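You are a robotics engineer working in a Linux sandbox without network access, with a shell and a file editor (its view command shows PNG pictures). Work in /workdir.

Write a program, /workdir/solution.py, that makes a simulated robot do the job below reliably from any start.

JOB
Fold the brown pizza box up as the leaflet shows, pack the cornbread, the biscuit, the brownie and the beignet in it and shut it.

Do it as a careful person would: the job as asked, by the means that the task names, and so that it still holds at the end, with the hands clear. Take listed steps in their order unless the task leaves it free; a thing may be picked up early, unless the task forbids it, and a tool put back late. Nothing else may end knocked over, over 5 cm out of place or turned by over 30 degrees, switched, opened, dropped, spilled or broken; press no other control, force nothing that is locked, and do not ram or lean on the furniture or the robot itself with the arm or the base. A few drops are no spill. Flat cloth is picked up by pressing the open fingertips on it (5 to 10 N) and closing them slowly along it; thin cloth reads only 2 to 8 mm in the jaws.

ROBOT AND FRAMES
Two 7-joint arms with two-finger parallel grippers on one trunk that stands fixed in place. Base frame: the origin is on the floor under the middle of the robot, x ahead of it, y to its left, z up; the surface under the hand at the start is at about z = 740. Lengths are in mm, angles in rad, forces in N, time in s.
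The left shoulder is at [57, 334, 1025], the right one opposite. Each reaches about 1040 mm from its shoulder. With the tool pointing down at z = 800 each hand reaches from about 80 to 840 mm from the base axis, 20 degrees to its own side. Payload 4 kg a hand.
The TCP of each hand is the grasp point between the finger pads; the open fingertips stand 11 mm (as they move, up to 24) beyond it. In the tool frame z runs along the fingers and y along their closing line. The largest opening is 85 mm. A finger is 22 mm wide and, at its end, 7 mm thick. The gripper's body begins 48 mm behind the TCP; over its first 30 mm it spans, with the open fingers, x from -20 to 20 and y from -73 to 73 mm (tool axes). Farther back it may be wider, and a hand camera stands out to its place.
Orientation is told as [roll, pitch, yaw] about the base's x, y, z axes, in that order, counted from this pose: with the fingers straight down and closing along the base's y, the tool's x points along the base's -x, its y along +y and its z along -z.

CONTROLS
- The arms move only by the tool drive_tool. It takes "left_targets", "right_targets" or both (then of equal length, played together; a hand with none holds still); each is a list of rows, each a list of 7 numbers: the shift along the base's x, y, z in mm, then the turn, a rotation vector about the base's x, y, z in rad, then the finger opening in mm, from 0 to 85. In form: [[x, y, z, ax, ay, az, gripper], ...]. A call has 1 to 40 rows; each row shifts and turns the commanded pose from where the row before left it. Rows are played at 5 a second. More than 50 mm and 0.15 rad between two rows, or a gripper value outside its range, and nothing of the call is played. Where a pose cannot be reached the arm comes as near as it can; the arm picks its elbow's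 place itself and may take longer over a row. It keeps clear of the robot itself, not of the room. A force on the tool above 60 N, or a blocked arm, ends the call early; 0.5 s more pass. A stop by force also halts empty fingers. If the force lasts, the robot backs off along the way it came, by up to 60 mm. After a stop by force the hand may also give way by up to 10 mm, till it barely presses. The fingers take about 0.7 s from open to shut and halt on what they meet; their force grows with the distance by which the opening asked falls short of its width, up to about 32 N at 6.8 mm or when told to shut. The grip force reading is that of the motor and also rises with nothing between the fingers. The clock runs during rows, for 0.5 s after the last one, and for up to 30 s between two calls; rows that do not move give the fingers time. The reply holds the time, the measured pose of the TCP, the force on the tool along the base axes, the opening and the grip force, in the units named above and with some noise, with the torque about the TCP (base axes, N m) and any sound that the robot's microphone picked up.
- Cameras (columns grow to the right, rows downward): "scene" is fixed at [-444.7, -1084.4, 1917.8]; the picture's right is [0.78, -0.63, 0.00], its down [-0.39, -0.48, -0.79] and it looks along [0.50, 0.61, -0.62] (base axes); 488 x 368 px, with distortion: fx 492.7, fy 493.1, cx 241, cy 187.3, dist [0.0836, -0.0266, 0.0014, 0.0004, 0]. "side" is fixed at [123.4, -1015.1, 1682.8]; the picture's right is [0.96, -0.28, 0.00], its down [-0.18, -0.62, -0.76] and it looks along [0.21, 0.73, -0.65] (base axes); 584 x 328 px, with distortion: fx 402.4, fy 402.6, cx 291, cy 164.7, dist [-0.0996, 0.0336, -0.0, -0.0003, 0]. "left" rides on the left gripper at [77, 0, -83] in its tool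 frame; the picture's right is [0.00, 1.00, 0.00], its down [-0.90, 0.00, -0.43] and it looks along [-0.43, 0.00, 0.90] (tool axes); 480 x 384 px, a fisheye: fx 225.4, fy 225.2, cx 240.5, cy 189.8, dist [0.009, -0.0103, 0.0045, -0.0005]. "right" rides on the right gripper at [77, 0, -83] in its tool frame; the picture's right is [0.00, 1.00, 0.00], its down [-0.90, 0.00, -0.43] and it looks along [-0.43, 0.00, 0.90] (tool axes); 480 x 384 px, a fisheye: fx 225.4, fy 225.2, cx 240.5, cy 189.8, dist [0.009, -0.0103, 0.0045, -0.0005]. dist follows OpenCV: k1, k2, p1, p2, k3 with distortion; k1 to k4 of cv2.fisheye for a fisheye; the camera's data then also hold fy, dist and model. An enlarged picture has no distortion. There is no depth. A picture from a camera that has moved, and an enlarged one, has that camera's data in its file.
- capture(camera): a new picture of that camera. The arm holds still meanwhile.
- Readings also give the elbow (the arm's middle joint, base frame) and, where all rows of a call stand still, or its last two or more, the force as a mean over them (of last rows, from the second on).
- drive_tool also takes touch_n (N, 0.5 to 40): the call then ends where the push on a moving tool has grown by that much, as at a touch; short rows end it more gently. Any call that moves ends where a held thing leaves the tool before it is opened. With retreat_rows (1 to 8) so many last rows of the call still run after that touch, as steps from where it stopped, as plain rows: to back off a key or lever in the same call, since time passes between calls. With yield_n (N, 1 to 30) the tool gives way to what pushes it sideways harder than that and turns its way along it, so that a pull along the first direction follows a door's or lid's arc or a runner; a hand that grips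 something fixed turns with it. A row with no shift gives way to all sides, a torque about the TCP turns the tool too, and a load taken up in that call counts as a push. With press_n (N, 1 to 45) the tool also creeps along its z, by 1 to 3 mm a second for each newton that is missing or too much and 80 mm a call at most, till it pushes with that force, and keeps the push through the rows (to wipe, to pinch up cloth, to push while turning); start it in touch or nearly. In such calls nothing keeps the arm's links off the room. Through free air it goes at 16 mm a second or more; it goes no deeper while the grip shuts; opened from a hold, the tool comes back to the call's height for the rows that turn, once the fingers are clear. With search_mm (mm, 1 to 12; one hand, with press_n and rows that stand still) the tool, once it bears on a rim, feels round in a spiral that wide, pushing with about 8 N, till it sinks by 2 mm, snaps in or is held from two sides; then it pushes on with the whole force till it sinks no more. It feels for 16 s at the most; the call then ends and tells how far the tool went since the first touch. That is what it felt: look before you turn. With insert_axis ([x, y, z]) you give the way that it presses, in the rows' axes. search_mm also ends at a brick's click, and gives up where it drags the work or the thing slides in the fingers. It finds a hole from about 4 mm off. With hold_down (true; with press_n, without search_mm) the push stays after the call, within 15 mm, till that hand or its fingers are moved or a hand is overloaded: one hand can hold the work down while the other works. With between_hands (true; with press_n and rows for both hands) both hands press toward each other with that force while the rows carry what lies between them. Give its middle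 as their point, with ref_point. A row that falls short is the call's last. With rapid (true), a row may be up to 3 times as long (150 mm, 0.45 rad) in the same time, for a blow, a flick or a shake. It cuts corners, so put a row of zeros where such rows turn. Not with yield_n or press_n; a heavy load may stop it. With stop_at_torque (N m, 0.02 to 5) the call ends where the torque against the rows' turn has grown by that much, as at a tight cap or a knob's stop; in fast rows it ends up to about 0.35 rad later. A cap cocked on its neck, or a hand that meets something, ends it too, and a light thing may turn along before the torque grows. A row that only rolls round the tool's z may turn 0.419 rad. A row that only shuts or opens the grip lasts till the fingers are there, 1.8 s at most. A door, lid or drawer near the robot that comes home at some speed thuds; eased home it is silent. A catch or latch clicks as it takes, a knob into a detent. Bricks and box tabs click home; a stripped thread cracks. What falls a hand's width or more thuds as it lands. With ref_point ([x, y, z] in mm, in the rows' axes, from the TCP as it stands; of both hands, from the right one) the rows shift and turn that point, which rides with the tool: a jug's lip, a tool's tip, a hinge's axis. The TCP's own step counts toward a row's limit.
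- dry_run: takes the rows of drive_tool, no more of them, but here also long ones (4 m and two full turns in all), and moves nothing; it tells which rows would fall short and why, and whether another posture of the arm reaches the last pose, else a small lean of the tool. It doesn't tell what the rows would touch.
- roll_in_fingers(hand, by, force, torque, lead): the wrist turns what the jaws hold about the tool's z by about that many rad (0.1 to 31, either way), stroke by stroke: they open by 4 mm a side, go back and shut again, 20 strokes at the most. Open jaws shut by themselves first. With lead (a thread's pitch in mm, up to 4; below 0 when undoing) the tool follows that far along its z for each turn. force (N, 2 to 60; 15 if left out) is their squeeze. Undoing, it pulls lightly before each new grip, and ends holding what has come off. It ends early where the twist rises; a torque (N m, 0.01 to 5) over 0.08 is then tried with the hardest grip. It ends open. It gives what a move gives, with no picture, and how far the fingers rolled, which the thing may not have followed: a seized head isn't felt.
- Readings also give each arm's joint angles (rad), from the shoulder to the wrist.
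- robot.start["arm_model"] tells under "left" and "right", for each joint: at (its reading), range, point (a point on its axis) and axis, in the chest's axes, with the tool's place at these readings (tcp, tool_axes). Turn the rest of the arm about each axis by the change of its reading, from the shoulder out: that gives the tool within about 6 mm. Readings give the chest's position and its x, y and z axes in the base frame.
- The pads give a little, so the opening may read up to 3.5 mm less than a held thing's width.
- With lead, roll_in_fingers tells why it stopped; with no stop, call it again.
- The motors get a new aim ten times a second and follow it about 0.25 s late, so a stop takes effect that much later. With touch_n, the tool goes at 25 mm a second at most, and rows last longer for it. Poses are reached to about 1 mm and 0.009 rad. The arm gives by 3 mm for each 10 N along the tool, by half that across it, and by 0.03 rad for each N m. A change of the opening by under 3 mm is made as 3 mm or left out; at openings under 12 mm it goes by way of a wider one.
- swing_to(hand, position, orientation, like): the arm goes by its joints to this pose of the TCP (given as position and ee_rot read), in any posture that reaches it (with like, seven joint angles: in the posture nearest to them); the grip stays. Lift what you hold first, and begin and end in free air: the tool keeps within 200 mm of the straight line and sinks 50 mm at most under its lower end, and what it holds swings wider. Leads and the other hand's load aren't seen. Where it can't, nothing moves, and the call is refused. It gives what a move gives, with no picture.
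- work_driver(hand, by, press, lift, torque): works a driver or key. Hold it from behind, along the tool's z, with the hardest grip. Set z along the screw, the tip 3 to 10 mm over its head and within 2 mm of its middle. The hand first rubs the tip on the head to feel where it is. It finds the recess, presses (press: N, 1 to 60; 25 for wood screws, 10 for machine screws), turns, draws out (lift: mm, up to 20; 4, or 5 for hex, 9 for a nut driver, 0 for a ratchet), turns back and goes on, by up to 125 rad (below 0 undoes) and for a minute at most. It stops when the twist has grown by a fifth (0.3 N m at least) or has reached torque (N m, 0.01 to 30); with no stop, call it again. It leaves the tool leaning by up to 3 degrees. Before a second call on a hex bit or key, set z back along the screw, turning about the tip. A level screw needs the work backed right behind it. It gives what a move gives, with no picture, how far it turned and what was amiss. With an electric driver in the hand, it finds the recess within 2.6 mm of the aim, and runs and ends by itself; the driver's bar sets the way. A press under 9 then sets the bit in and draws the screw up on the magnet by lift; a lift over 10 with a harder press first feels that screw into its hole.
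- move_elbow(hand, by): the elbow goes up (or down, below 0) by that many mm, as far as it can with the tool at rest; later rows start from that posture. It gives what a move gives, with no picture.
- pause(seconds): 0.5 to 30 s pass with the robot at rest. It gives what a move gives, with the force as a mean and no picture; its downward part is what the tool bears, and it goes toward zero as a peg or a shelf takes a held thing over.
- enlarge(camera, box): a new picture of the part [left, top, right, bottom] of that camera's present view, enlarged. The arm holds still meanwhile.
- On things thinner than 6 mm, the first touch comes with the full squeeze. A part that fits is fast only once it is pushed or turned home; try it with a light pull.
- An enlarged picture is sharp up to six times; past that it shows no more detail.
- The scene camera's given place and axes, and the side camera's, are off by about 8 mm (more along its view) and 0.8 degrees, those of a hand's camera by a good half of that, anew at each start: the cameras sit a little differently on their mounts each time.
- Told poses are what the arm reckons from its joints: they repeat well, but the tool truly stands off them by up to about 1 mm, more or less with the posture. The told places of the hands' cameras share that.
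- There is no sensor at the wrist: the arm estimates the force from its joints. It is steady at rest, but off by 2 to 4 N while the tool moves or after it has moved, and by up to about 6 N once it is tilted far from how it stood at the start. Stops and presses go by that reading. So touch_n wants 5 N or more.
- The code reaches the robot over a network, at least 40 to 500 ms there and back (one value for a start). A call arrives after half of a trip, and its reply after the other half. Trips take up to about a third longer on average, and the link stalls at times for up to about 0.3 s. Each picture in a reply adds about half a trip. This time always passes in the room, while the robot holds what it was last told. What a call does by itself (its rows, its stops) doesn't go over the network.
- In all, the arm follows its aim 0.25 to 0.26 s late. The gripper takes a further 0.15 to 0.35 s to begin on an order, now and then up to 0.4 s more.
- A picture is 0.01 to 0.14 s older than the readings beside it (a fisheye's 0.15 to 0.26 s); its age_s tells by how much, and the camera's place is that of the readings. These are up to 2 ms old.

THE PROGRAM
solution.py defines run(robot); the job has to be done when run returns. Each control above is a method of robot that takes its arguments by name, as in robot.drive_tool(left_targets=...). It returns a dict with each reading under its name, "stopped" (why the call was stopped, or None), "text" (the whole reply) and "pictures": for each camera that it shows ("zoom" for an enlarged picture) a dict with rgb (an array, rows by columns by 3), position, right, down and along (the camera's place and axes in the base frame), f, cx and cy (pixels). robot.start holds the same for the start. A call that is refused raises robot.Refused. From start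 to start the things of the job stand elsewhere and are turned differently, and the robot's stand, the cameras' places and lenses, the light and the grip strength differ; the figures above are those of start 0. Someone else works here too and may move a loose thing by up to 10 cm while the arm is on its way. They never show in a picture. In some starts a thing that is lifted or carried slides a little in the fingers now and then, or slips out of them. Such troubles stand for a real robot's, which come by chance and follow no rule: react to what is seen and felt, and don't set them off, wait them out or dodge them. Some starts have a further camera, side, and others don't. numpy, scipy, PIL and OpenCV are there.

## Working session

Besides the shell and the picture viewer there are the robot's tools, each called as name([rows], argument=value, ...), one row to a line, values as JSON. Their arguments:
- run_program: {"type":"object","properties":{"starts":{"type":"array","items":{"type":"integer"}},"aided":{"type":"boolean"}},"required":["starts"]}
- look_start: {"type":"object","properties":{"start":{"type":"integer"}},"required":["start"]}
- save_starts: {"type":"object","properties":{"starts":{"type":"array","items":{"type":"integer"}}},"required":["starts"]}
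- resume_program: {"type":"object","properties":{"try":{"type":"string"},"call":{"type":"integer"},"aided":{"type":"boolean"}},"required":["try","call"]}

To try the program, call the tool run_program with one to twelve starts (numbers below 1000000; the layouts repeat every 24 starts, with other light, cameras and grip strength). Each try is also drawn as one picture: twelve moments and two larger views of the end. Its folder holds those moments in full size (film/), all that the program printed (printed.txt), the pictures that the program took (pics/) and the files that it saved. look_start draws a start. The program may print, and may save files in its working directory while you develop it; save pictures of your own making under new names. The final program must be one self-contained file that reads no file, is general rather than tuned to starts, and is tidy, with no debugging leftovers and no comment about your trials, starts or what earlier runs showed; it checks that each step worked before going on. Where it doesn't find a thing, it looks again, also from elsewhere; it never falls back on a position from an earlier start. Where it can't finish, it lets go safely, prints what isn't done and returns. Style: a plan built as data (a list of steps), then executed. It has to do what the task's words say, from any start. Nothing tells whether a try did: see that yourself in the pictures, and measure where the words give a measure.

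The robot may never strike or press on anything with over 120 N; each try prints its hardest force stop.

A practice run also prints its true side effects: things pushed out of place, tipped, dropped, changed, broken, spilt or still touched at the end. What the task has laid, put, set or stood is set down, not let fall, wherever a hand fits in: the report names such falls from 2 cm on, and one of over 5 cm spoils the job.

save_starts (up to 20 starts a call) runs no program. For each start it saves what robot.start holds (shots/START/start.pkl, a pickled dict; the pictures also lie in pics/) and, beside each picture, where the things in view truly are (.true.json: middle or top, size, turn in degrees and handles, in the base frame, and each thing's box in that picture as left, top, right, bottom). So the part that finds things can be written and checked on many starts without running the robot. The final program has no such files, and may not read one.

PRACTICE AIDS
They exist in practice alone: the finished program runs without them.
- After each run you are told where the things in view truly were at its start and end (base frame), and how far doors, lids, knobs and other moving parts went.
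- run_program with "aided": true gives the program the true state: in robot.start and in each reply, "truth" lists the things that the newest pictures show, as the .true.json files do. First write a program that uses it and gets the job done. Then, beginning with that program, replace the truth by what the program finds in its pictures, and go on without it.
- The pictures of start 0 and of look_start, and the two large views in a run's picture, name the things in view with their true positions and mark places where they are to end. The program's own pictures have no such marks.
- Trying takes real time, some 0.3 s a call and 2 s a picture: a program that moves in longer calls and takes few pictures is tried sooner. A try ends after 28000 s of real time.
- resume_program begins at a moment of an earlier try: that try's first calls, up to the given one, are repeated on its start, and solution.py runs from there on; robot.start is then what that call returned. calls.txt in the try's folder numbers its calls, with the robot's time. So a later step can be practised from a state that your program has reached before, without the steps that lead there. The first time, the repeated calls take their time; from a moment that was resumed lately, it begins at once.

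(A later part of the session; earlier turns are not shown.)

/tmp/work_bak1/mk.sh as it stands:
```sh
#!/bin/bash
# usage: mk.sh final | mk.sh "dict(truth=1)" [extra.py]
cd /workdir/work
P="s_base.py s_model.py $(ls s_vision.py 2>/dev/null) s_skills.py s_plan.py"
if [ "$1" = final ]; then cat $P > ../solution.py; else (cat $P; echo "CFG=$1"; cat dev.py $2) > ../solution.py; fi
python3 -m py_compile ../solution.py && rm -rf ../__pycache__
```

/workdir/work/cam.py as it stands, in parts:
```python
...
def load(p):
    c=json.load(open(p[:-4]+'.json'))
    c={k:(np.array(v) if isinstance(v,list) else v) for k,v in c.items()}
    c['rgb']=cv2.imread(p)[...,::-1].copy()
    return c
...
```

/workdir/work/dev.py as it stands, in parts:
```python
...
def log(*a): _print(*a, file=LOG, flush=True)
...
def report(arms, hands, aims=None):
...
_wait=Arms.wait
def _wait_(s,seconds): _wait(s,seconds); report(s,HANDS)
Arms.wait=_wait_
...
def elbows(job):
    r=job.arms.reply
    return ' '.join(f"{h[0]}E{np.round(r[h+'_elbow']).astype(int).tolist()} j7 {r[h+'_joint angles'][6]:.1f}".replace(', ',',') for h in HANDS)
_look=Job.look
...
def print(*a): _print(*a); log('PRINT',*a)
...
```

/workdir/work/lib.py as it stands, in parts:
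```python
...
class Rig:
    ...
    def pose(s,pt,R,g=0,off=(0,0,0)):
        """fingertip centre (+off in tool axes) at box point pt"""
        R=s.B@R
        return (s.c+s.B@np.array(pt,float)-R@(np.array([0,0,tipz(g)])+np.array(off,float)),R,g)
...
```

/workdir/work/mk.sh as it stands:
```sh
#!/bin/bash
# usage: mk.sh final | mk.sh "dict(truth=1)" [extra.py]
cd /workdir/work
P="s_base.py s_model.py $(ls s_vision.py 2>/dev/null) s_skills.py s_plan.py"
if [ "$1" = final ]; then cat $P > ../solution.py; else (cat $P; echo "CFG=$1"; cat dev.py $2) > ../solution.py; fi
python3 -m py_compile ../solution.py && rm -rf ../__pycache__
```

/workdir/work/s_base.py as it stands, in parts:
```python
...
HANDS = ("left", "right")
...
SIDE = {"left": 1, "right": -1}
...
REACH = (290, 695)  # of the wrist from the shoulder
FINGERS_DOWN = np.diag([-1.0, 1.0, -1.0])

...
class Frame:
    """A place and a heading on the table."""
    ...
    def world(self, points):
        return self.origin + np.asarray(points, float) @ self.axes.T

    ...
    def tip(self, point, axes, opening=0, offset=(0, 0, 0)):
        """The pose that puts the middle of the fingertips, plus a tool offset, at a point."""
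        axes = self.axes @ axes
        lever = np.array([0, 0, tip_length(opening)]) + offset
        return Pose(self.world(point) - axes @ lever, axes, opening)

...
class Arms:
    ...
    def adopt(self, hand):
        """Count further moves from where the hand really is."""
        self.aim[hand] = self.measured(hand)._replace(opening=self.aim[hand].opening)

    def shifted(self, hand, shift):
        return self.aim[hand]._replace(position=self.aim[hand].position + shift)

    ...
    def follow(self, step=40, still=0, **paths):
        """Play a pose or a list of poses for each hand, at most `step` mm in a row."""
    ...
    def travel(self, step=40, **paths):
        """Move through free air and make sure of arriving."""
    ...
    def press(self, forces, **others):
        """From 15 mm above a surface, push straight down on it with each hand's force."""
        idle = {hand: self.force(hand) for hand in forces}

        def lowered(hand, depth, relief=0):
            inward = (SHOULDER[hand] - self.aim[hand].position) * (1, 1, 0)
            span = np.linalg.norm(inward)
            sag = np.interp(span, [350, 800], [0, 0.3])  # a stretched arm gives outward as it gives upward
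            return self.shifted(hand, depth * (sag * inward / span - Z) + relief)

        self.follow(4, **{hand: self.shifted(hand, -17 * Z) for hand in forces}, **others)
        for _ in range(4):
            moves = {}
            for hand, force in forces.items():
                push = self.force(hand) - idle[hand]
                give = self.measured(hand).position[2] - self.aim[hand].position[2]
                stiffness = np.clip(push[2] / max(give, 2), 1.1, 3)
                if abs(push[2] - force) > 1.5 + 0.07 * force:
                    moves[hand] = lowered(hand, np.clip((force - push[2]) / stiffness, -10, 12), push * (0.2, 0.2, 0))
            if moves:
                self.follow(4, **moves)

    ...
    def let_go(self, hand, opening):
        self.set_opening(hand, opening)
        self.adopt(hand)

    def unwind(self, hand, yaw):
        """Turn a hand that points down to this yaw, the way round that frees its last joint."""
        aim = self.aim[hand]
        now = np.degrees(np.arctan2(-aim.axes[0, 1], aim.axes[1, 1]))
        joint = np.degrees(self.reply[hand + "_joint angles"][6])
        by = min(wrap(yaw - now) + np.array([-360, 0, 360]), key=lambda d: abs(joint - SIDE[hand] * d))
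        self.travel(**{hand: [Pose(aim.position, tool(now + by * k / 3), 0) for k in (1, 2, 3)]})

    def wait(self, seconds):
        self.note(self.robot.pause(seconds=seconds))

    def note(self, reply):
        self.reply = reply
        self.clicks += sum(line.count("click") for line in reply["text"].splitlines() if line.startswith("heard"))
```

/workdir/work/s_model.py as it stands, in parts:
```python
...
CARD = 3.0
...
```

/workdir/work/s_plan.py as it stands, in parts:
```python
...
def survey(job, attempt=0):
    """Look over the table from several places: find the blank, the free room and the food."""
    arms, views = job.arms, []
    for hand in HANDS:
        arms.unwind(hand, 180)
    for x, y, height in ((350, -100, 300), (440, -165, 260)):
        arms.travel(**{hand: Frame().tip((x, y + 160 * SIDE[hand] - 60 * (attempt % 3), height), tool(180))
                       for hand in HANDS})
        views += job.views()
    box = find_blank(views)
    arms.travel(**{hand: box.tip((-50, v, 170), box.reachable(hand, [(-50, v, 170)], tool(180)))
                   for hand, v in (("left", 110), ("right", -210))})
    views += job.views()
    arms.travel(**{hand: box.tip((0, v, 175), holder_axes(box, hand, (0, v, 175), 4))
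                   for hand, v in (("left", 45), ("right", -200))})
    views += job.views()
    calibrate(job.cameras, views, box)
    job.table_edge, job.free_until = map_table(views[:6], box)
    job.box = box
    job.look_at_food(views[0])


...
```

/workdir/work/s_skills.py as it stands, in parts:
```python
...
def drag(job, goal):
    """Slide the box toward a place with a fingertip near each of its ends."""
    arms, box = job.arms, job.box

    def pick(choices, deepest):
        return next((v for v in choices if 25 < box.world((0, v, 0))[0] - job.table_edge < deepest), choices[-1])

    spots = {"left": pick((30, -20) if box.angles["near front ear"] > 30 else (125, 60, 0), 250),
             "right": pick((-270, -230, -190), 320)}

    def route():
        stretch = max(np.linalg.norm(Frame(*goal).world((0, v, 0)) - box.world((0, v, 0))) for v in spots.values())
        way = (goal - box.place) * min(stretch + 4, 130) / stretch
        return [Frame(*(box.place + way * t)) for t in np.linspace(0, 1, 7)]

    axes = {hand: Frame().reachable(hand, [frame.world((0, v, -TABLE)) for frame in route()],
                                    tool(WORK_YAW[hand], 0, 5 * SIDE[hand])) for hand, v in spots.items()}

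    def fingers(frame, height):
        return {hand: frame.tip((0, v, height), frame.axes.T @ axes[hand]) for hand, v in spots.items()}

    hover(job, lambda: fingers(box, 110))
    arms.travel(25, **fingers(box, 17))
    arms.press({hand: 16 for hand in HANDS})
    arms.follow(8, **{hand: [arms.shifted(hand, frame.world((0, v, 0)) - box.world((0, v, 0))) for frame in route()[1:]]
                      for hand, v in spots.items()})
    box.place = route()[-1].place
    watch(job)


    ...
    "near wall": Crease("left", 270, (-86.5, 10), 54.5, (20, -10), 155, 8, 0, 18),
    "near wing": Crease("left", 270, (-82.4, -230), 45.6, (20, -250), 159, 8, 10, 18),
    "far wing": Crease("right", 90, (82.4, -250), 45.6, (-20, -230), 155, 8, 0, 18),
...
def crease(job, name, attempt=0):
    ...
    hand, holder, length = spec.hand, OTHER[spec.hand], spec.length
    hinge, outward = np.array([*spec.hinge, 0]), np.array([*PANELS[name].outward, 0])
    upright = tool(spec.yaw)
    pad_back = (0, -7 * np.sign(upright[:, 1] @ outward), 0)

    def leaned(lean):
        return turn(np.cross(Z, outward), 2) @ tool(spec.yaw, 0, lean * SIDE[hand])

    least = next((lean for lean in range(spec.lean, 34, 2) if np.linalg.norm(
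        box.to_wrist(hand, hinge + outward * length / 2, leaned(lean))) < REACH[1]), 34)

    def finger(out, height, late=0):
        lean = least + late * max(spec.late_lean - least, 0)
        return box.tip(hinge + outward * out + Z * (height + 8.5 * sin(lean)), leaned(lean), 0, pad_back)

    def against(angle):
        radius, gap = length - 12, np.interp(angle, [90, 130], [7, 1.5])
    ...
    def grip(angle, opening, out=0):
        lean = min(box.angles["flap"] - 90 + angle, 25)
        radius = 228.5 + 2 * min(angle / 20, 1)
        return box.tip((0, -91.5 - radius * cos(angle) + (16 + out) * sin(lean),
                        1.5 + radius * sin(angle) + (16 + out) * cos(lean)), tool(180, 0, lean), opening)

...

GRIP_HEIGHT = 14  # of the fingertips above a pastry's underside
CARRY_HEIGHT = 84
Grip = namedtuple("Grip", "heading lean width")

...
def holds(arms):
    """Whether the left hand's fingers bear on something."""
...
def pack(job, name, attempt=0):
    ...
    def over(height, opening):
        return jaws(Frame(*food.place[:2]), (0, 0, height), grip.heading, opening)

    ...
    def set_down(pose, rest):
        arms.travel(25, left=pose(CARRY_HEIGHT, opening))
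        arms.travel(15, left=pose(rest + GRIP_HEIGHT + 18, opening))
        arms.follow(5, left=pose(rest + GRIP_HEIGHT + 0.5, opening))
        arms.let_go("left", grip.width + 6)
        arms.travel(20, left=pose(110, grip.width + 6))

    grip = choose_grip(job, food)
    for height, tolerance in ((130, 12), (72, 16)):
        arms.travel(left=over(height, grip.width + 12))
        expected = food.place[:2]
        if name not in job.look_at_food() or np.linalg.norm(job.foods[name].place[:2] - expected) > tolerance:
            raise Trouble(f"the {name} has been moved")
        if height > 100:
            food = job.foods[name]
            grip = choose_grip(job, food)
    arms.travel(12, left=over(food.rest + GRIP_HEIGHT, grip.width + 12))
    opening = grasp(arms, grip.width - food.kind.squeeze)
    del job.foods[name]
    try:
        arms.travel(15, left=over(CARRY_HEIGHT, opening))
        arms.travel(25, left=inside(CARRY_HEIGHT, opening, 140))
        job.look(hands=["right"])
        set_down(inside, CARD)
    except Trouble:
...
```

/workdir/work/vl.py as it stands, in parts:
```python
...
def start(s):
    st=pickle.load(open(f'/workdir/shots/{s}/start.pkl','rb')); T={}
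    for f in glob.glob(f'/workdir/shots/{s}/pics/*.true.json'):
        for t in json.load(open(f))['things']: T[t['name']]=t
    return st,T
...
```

save_starts(starts=[1040,1041,1042,1043,1044,1045,1046,1047,1048,1049,1050,1051,1052,1053,1054,1055,1056,1057,1058,1059])

```text
shots/1040: start.pkl, pics/000_scene.true.json, pics/000_right.true.json, pics/000_left.true.json, pics/000_side.true.json
shots/1041: start.pkl, pics/000_scene.true.json, pics/000_right.true.json, pics/000_left.true.json, pics/000_side.true.json
shots/1042: start.pkl, pics/000_scene.true.json, pics/000_right.true.json, pics/000_left.true.json, pics/000_side.true.json
shots/1043: start.pkl, pics/000_scene.true.json, pics/000_right.true.json, pics/000_left.true.json, pics/000_side.true.json
shots/1044: start.pkl, pics/000_scene.true.json, pics/000_right.true.json, pics/000_left.true.json, pics/000_side.true.json
shots/1045: start.pkl, pics/000_scene.true.json, pics/000_right.true.json, pics/000_left.true.json, pics/000_side.true.json
shots/1046: start.pkl, pics/000_scene.true.json, pics/000_right.true.json, pics/000_left.true.json, pics/000_side.true.json
shots/1047: start.pkl, pics/000_scene.true.json, pics/000_right.true.json, pics/000_left.true.json, pics/000_side.true.json
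shots/1048: start.pkl, pics/000_scene.true.json, pics/000_right.true.json, pics/000_left.true.json, pics/000_side.true.json
shots/1049: start.pkl, pics/000_scene.true.json, pics/000_right.true.json, pics/000_left.true.json, pics/000_side.true.json
shots/1050: start.pkl, pics/000_scene.true.json, pics/000_right.true.json, pics/000_left.true.json, pics/000_side.true.json
shots/1051: start.pkl, pics/000_scene.true.json, pics/000_right.true.json, pics/000_left.true.json, pics/000_side.true.json
shots/1052: start.pkl, pics/000_scene.true.json, pics/000_right.true.json, pics/000_left.true.json, pics/000_side.true.json
shots/1053: start.pkl, pics/000_scene.true.json, pics/000_right.true.json, pics/000_left.true.json, pics/000_side.true.json
shots/1054: start.pkl, pics/000_scene.true.json, pics/000_right.true.json, pics/000_left.true.json, pics/000_side.true.json
shots/1055: start.pkl, pics/000_scene.true.json, pics/000_right.true.json, pics/000_left.true.json, pics/000_side.true.json
shots/1056: start.pkl, pics/000_scene.true.json, pics/000_right.true.json, pics/000_left.true.json, pics/000_side.true.json
shots/1057: start.pkl, pics/000_scene.true.json, pics/000_right.true.json, pics/000_left.true.json, pics/000_side.true.json
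shots/1058: start.pkl, pics/000_scene.true.json, pics/000_right.true.json, pics/000_left.true.json, pics/000_side.true.json
shots/1059: start.pkl, pics/000_scene.true.json, pics/000_right.true.json, pics/000_left.true.json, pics/000_side.true.json
```

```bash
cd /workdir/work; cat > tab3.py <<'EOF'
import json,glob,pickle,numpy as np
np.set_printoptions(precision=1,suppress=True,linewidth=200)
L=[];R=[];B={}
for s in [*range(24),*range(1000,1060)]:
    st=pickle.load(open(f'/workdir/shots/{s}/start.pkl','rb')); T={}
    for f in glob.glob(f'/workdir/shots/{s}/pics/*.true.json'):
        for t in json.load(open(f))['things']: T[t['name']]=t
    b=T['brown pizza box']; lf=T.get('box leaflet',{}).get('centre',[0,0])
    B.setdefault(s%24,[]).append((*np.array(b['centre'][:2],int).tolist(),round(b['yaw']%360-180),int(lf[0])))
    l,r=np.array(st['left_joint angles']),np.array(st['right_joint angles'])
    L.append([*st['left_position'],*st['left_ee_rot'],*st['chest position']]); R.append([*st['right_position'],*st['right_ee_rot']])
    for h,j in(('L',l),('R',r)):
        if j[1]<0.1 or abs(j[0])>1.2 or j[5]<0.8 or abs(j[4])>1.2: print(s,s%24,h,j,np.round(st[{'L':'left','R':'right'}[h]+'_position']),lf)
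for A in (L,R): print(np.min(A,0),np.max(A,0))
print([k for k,v in B.items() if np.ptp(np.array(v),axis=0).max()>3]); print(B[5],B[11])
EOF
python3 tab3.py
```

```text
1022 14 L [ 2.1 -0.7  1.3  1.7  0.7  1.6  2.3] [ 433.  330. 1060.] [581.0, 333.0, 873.0]
[ 420.    69.2  974.3   -0.    -0.    -0.    -0.2   -0.2 1024.6] [ 590.5  495.9 1082.1    0.     0.     0.     0.2    0.2 1025. ]
[ 374.  -357.9  972.3   -0.    -0.    -0. ] [ 562.7   -3.2 1081.6    0.     0.     0. ]
[]
[(343, -198, 17, 539), (343, -198, 17, 539), (343, -198, 17, 539)] [(538, -241, 14, 677), (538, -241, 14, 677), (538, -241, 14, 677)]
```

```bash
cd /workdir/work; python3 - <<'EOF'
s=open('s_base.py').read()
old=s[s.index("                stiffness = np.clip(push[2]"):s.index("            if moves:")]
new='''                depth = np.clip((force - push[2]) / np.clip(push[2] / max(give, 2), 1.1, 3), -10, min(MOST_GIVE - give, 12))
                if abs(push[2] - force) > 1.5 + 0.07 * force and abs(depth) > 0.5:
                    moves[hand] = lowered(hand, depth, push * (0.2, 0.2, 0))
'''
s=s.replace(old,new)
s=s.replace("FINGERS_DOWN = np","MOST_GIVE = 27  # an arm held back further than this counts as blocked\nFINGERS_DOWN = np")
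s=s.replace('''    def wait(self, seconds):''','''    def untwist(self, hand):
        """Swing an arm whose shoulder faces backward into the usual posture, high above the table."""
        if abs(self.reply[hand + "_joint angles"][0]) > 1.6:
            self.travel(**{hand: Frame().tip((370, 300 * SIDE[hand], 340), self.aim[hand].axes)})
            self.note(self.robot.swing_to(
                hand=hand, position=list(self.reply[hand + "_position"]),
                orientation=list(self.reply[hand + "_ee_rot"]), like=[0, 0.2, 0, 1.6, 0, 1.3, 0]))
            self.adopt(hand)

    def wait(self, seconds):''')
open('s_base.py','w').write(s)
s=open('s_plan.py').read()
s=s.replace("        arms.unwind(hand, 180)\n","        arms.unwind(hand, 180)\n        arms.untwist(hand)\n")
open('s_plan.py','w').write(s)
s=open('s_skills.py').read()
s=s.replace('''    arms.press({hand: 16 for hand in HANDS})
    arms.follow(8, **{hand: [arms.shifted(hand, frame.world((0, v, 0)) - box.world((0, v, 0))) for frame in route()[1:]]
                      for hand, v in spots.items()})
''','''    shifts = {hand: [frame.world((0, v, 0)) - box.world((0, v, 0)) for frame in route()[1:]] for hand, v in spots.items()}
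    ways = {hand: np.linalg.norm(shifts[hand][-1]) for hand in HANDS}
    arms.press({hand: 9 + 11 * ways[hand] / max(ways.values()) for hand in HANDS})  # the pivot bears less
    arms.follow(8, **{hand: [arms.shifted(hand, shift) for shift in shifts[hand]] for hand in HANDS})
''')
s=s.replace("(20, -250), 159, 8, 10, 18)","(20, -250), 159, 8, 20, 20)")
s=s.replace('''    least = next((lean for lean in range(spec.lean, 34, 2) if''','''    least = next((lean for lean in range(spec.lean + 6 * attempt * (hand == "left"), 34, 2) if''')
s=s.replace("GRIP_HEIGHT = 14  # of the fingertips above a pastry's underside\nCARRY_HEIGHT = 84\n","# Heights of the fingertips above the ground that a pastry lies on, and above the table.\nGRIP_HEIGHT, RELEASE_HEIGHT, CARRY_HEIGHT = 10, 14, 82\n")
s=s.replace("pose(rest + GRIP_HEIGHT + 18, opening)","pose(rest + RELEASE_HEIGHT + 18, opening)").replace("pose(rest + GRIP_HEIGHT + 0.5, opening)","pose(rest + RELEASE_HEIGHT, opening)")
s=s.replace("over(food.rest + GRIP_HEIGHT, grip.width + 12)","over(max(food.rest + GRIP_HEIGHT, (CARD + RELEASE_HEIGHT) * (food.rest == CARD)), grip.width + 12)")
s=s.replace("((130, 12), (72, 16))","((135, 12), (88, 16))")
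open('s_skills.py','w').write(s)
s=open('dev.py').read()
s=s.replace("""f"{h[0]}E{np.round(r[h+'_elbow']).astype(int).tolist()} j7""","""f"{h[0]}E{np.round(r[h+'_elbow']).astype(int).tolist()} j1 {r[h+'_joint angles'][0]:.1f} j7""")
s=s.replace("def _wait_(s,seconds): _wait(s,seconds); report(s,HANDS)","def _wait_(s,seconds): _wait(s,seconds); report(s,HANDS if seconds>1 else ['left'])")
open('dev.py','w').write(s)
EOF
./mk.sh "dict()" && python3 smoke.py
```

```text
The box is folded, packed and shut.
252 calls
```

```bash
cd /workdir/work; python3 - <<'EOF'
s=open('s_skills.py').read()
s=s.replace("over(max(food.rest + GRIP_HEIGHT, (CARD + RELEASE_HEIGHT) * (food.rest == CARD)), grip.width + 12)","over(food.rest + (RELEASE_HEIGHT if food.rest == CARD else GRIP_HEIGHT), grip.width + 12)")
open('s_skills.py','w').write(s)
EOF
./mk.sh "dict()" && python3 smoke.py; cat > ov.py <<'EOF'
# overview of a run: prints, reach problems, stops, panel angles after each step
import sys,re,glob
for f in sorted(glob.glob(f'/workdir/runs/{sys.argv[1]}*/log.txt')):
    L=open(f).read().split('\n'); o=[]; step=''
    for i,l in enumerate(L):
        if l.startswith('====='): step=l.split()[1]
        if 'out of reach' in l: o.append(f"{step}:L{i+1}:reach")
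        elif '!stopped' in l: o.append(f"{step}:L{i+1}:{'left' if 'left the tool' in l else 'STOP'}")
    txt='\n'.join(L)
    print(f.split('/')[-2],'drags',len(re.findall(r' dra drag',txt)),'regrip',len(re.findall(r'set let_go.*\n.*set grasp',txt)),'maxgrip',max([0]+[int(x) for x in re.findall(r'hol holds.*? w\d+/(\d+)',txt)]),*[m for m in re.findall(r'(?:LOOK.*?\] )((?:FW|NW|nwg|fwg|flap|BW|lid)=\d+)',txt)],*o[:12])
EOF
python3 ov.py 030
```

```text
The box is folded, packed and shut.
252 calls
030_start48 drags 4 regrip 0 maxgrip 5 FW=84 NW=86 nwg=90 fwg=91 flap=64 BW=38 lid=85 12:L306:left
030_start49 drags 12 regrip 0 maxgrip 0 FW=1 FW=84 NW=83 nwg=89 fwg=2 fwg=1 fwg=2 fwg=2 7:L280:STOP 7:L292:STOP 7:L304:STOP 7:L316:STOP
030_start50 drags 5 regrip 2 maxgrip 4 FW=85 NW=85 nwg=90 fwg=89 flap=63 BW=39 lid=86 10:L259:left 11:L291:left 13:L354:left
030_start51 drags 4 regrip 0 maxgrip 3 FW=83 NW=85 nwg=91 fwg=87 flap=63 BW=39 lid=86 13:L334:left
030_start52 drags 4 regrip 0 maxgrip 19 FW=85 NW=83 nwg=1 nwg=1 nwg=91 fwg=89 flap=61 BW=39 lid=85 6:L169:reach 6:L170:reach 6:L171:reach 6:L177:reach 6:L178:reach 6:L179:reach 6:L185:reach 10:L267:left 12:L350:left 13:L408:left
030_start53 drags 0 regrip 0 maxgrip 0 0:L5:reach 0:L6:reach 0:L7:reach 0:L12:reach 0:L13:reach 0:L14:reach 0:L19:reach 0:L20:reach 0:L21:reach 0:L27:reach 0:L28:reach 0:L29:reach
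030_start54 drags 5 regrip 0 maxgrip 3 FW=83 NW=83 nwg=89 fwg=87 flap=60 BW=39 lid=86 13:L360:left
030_start55 drags 6 regrip 0 maxgrip 4 FW=84 NW=85 nwg=90 fwg=91 flap=63 BW=40 lid=87 10:L271:left 12:L325:left 13:L352:left
```

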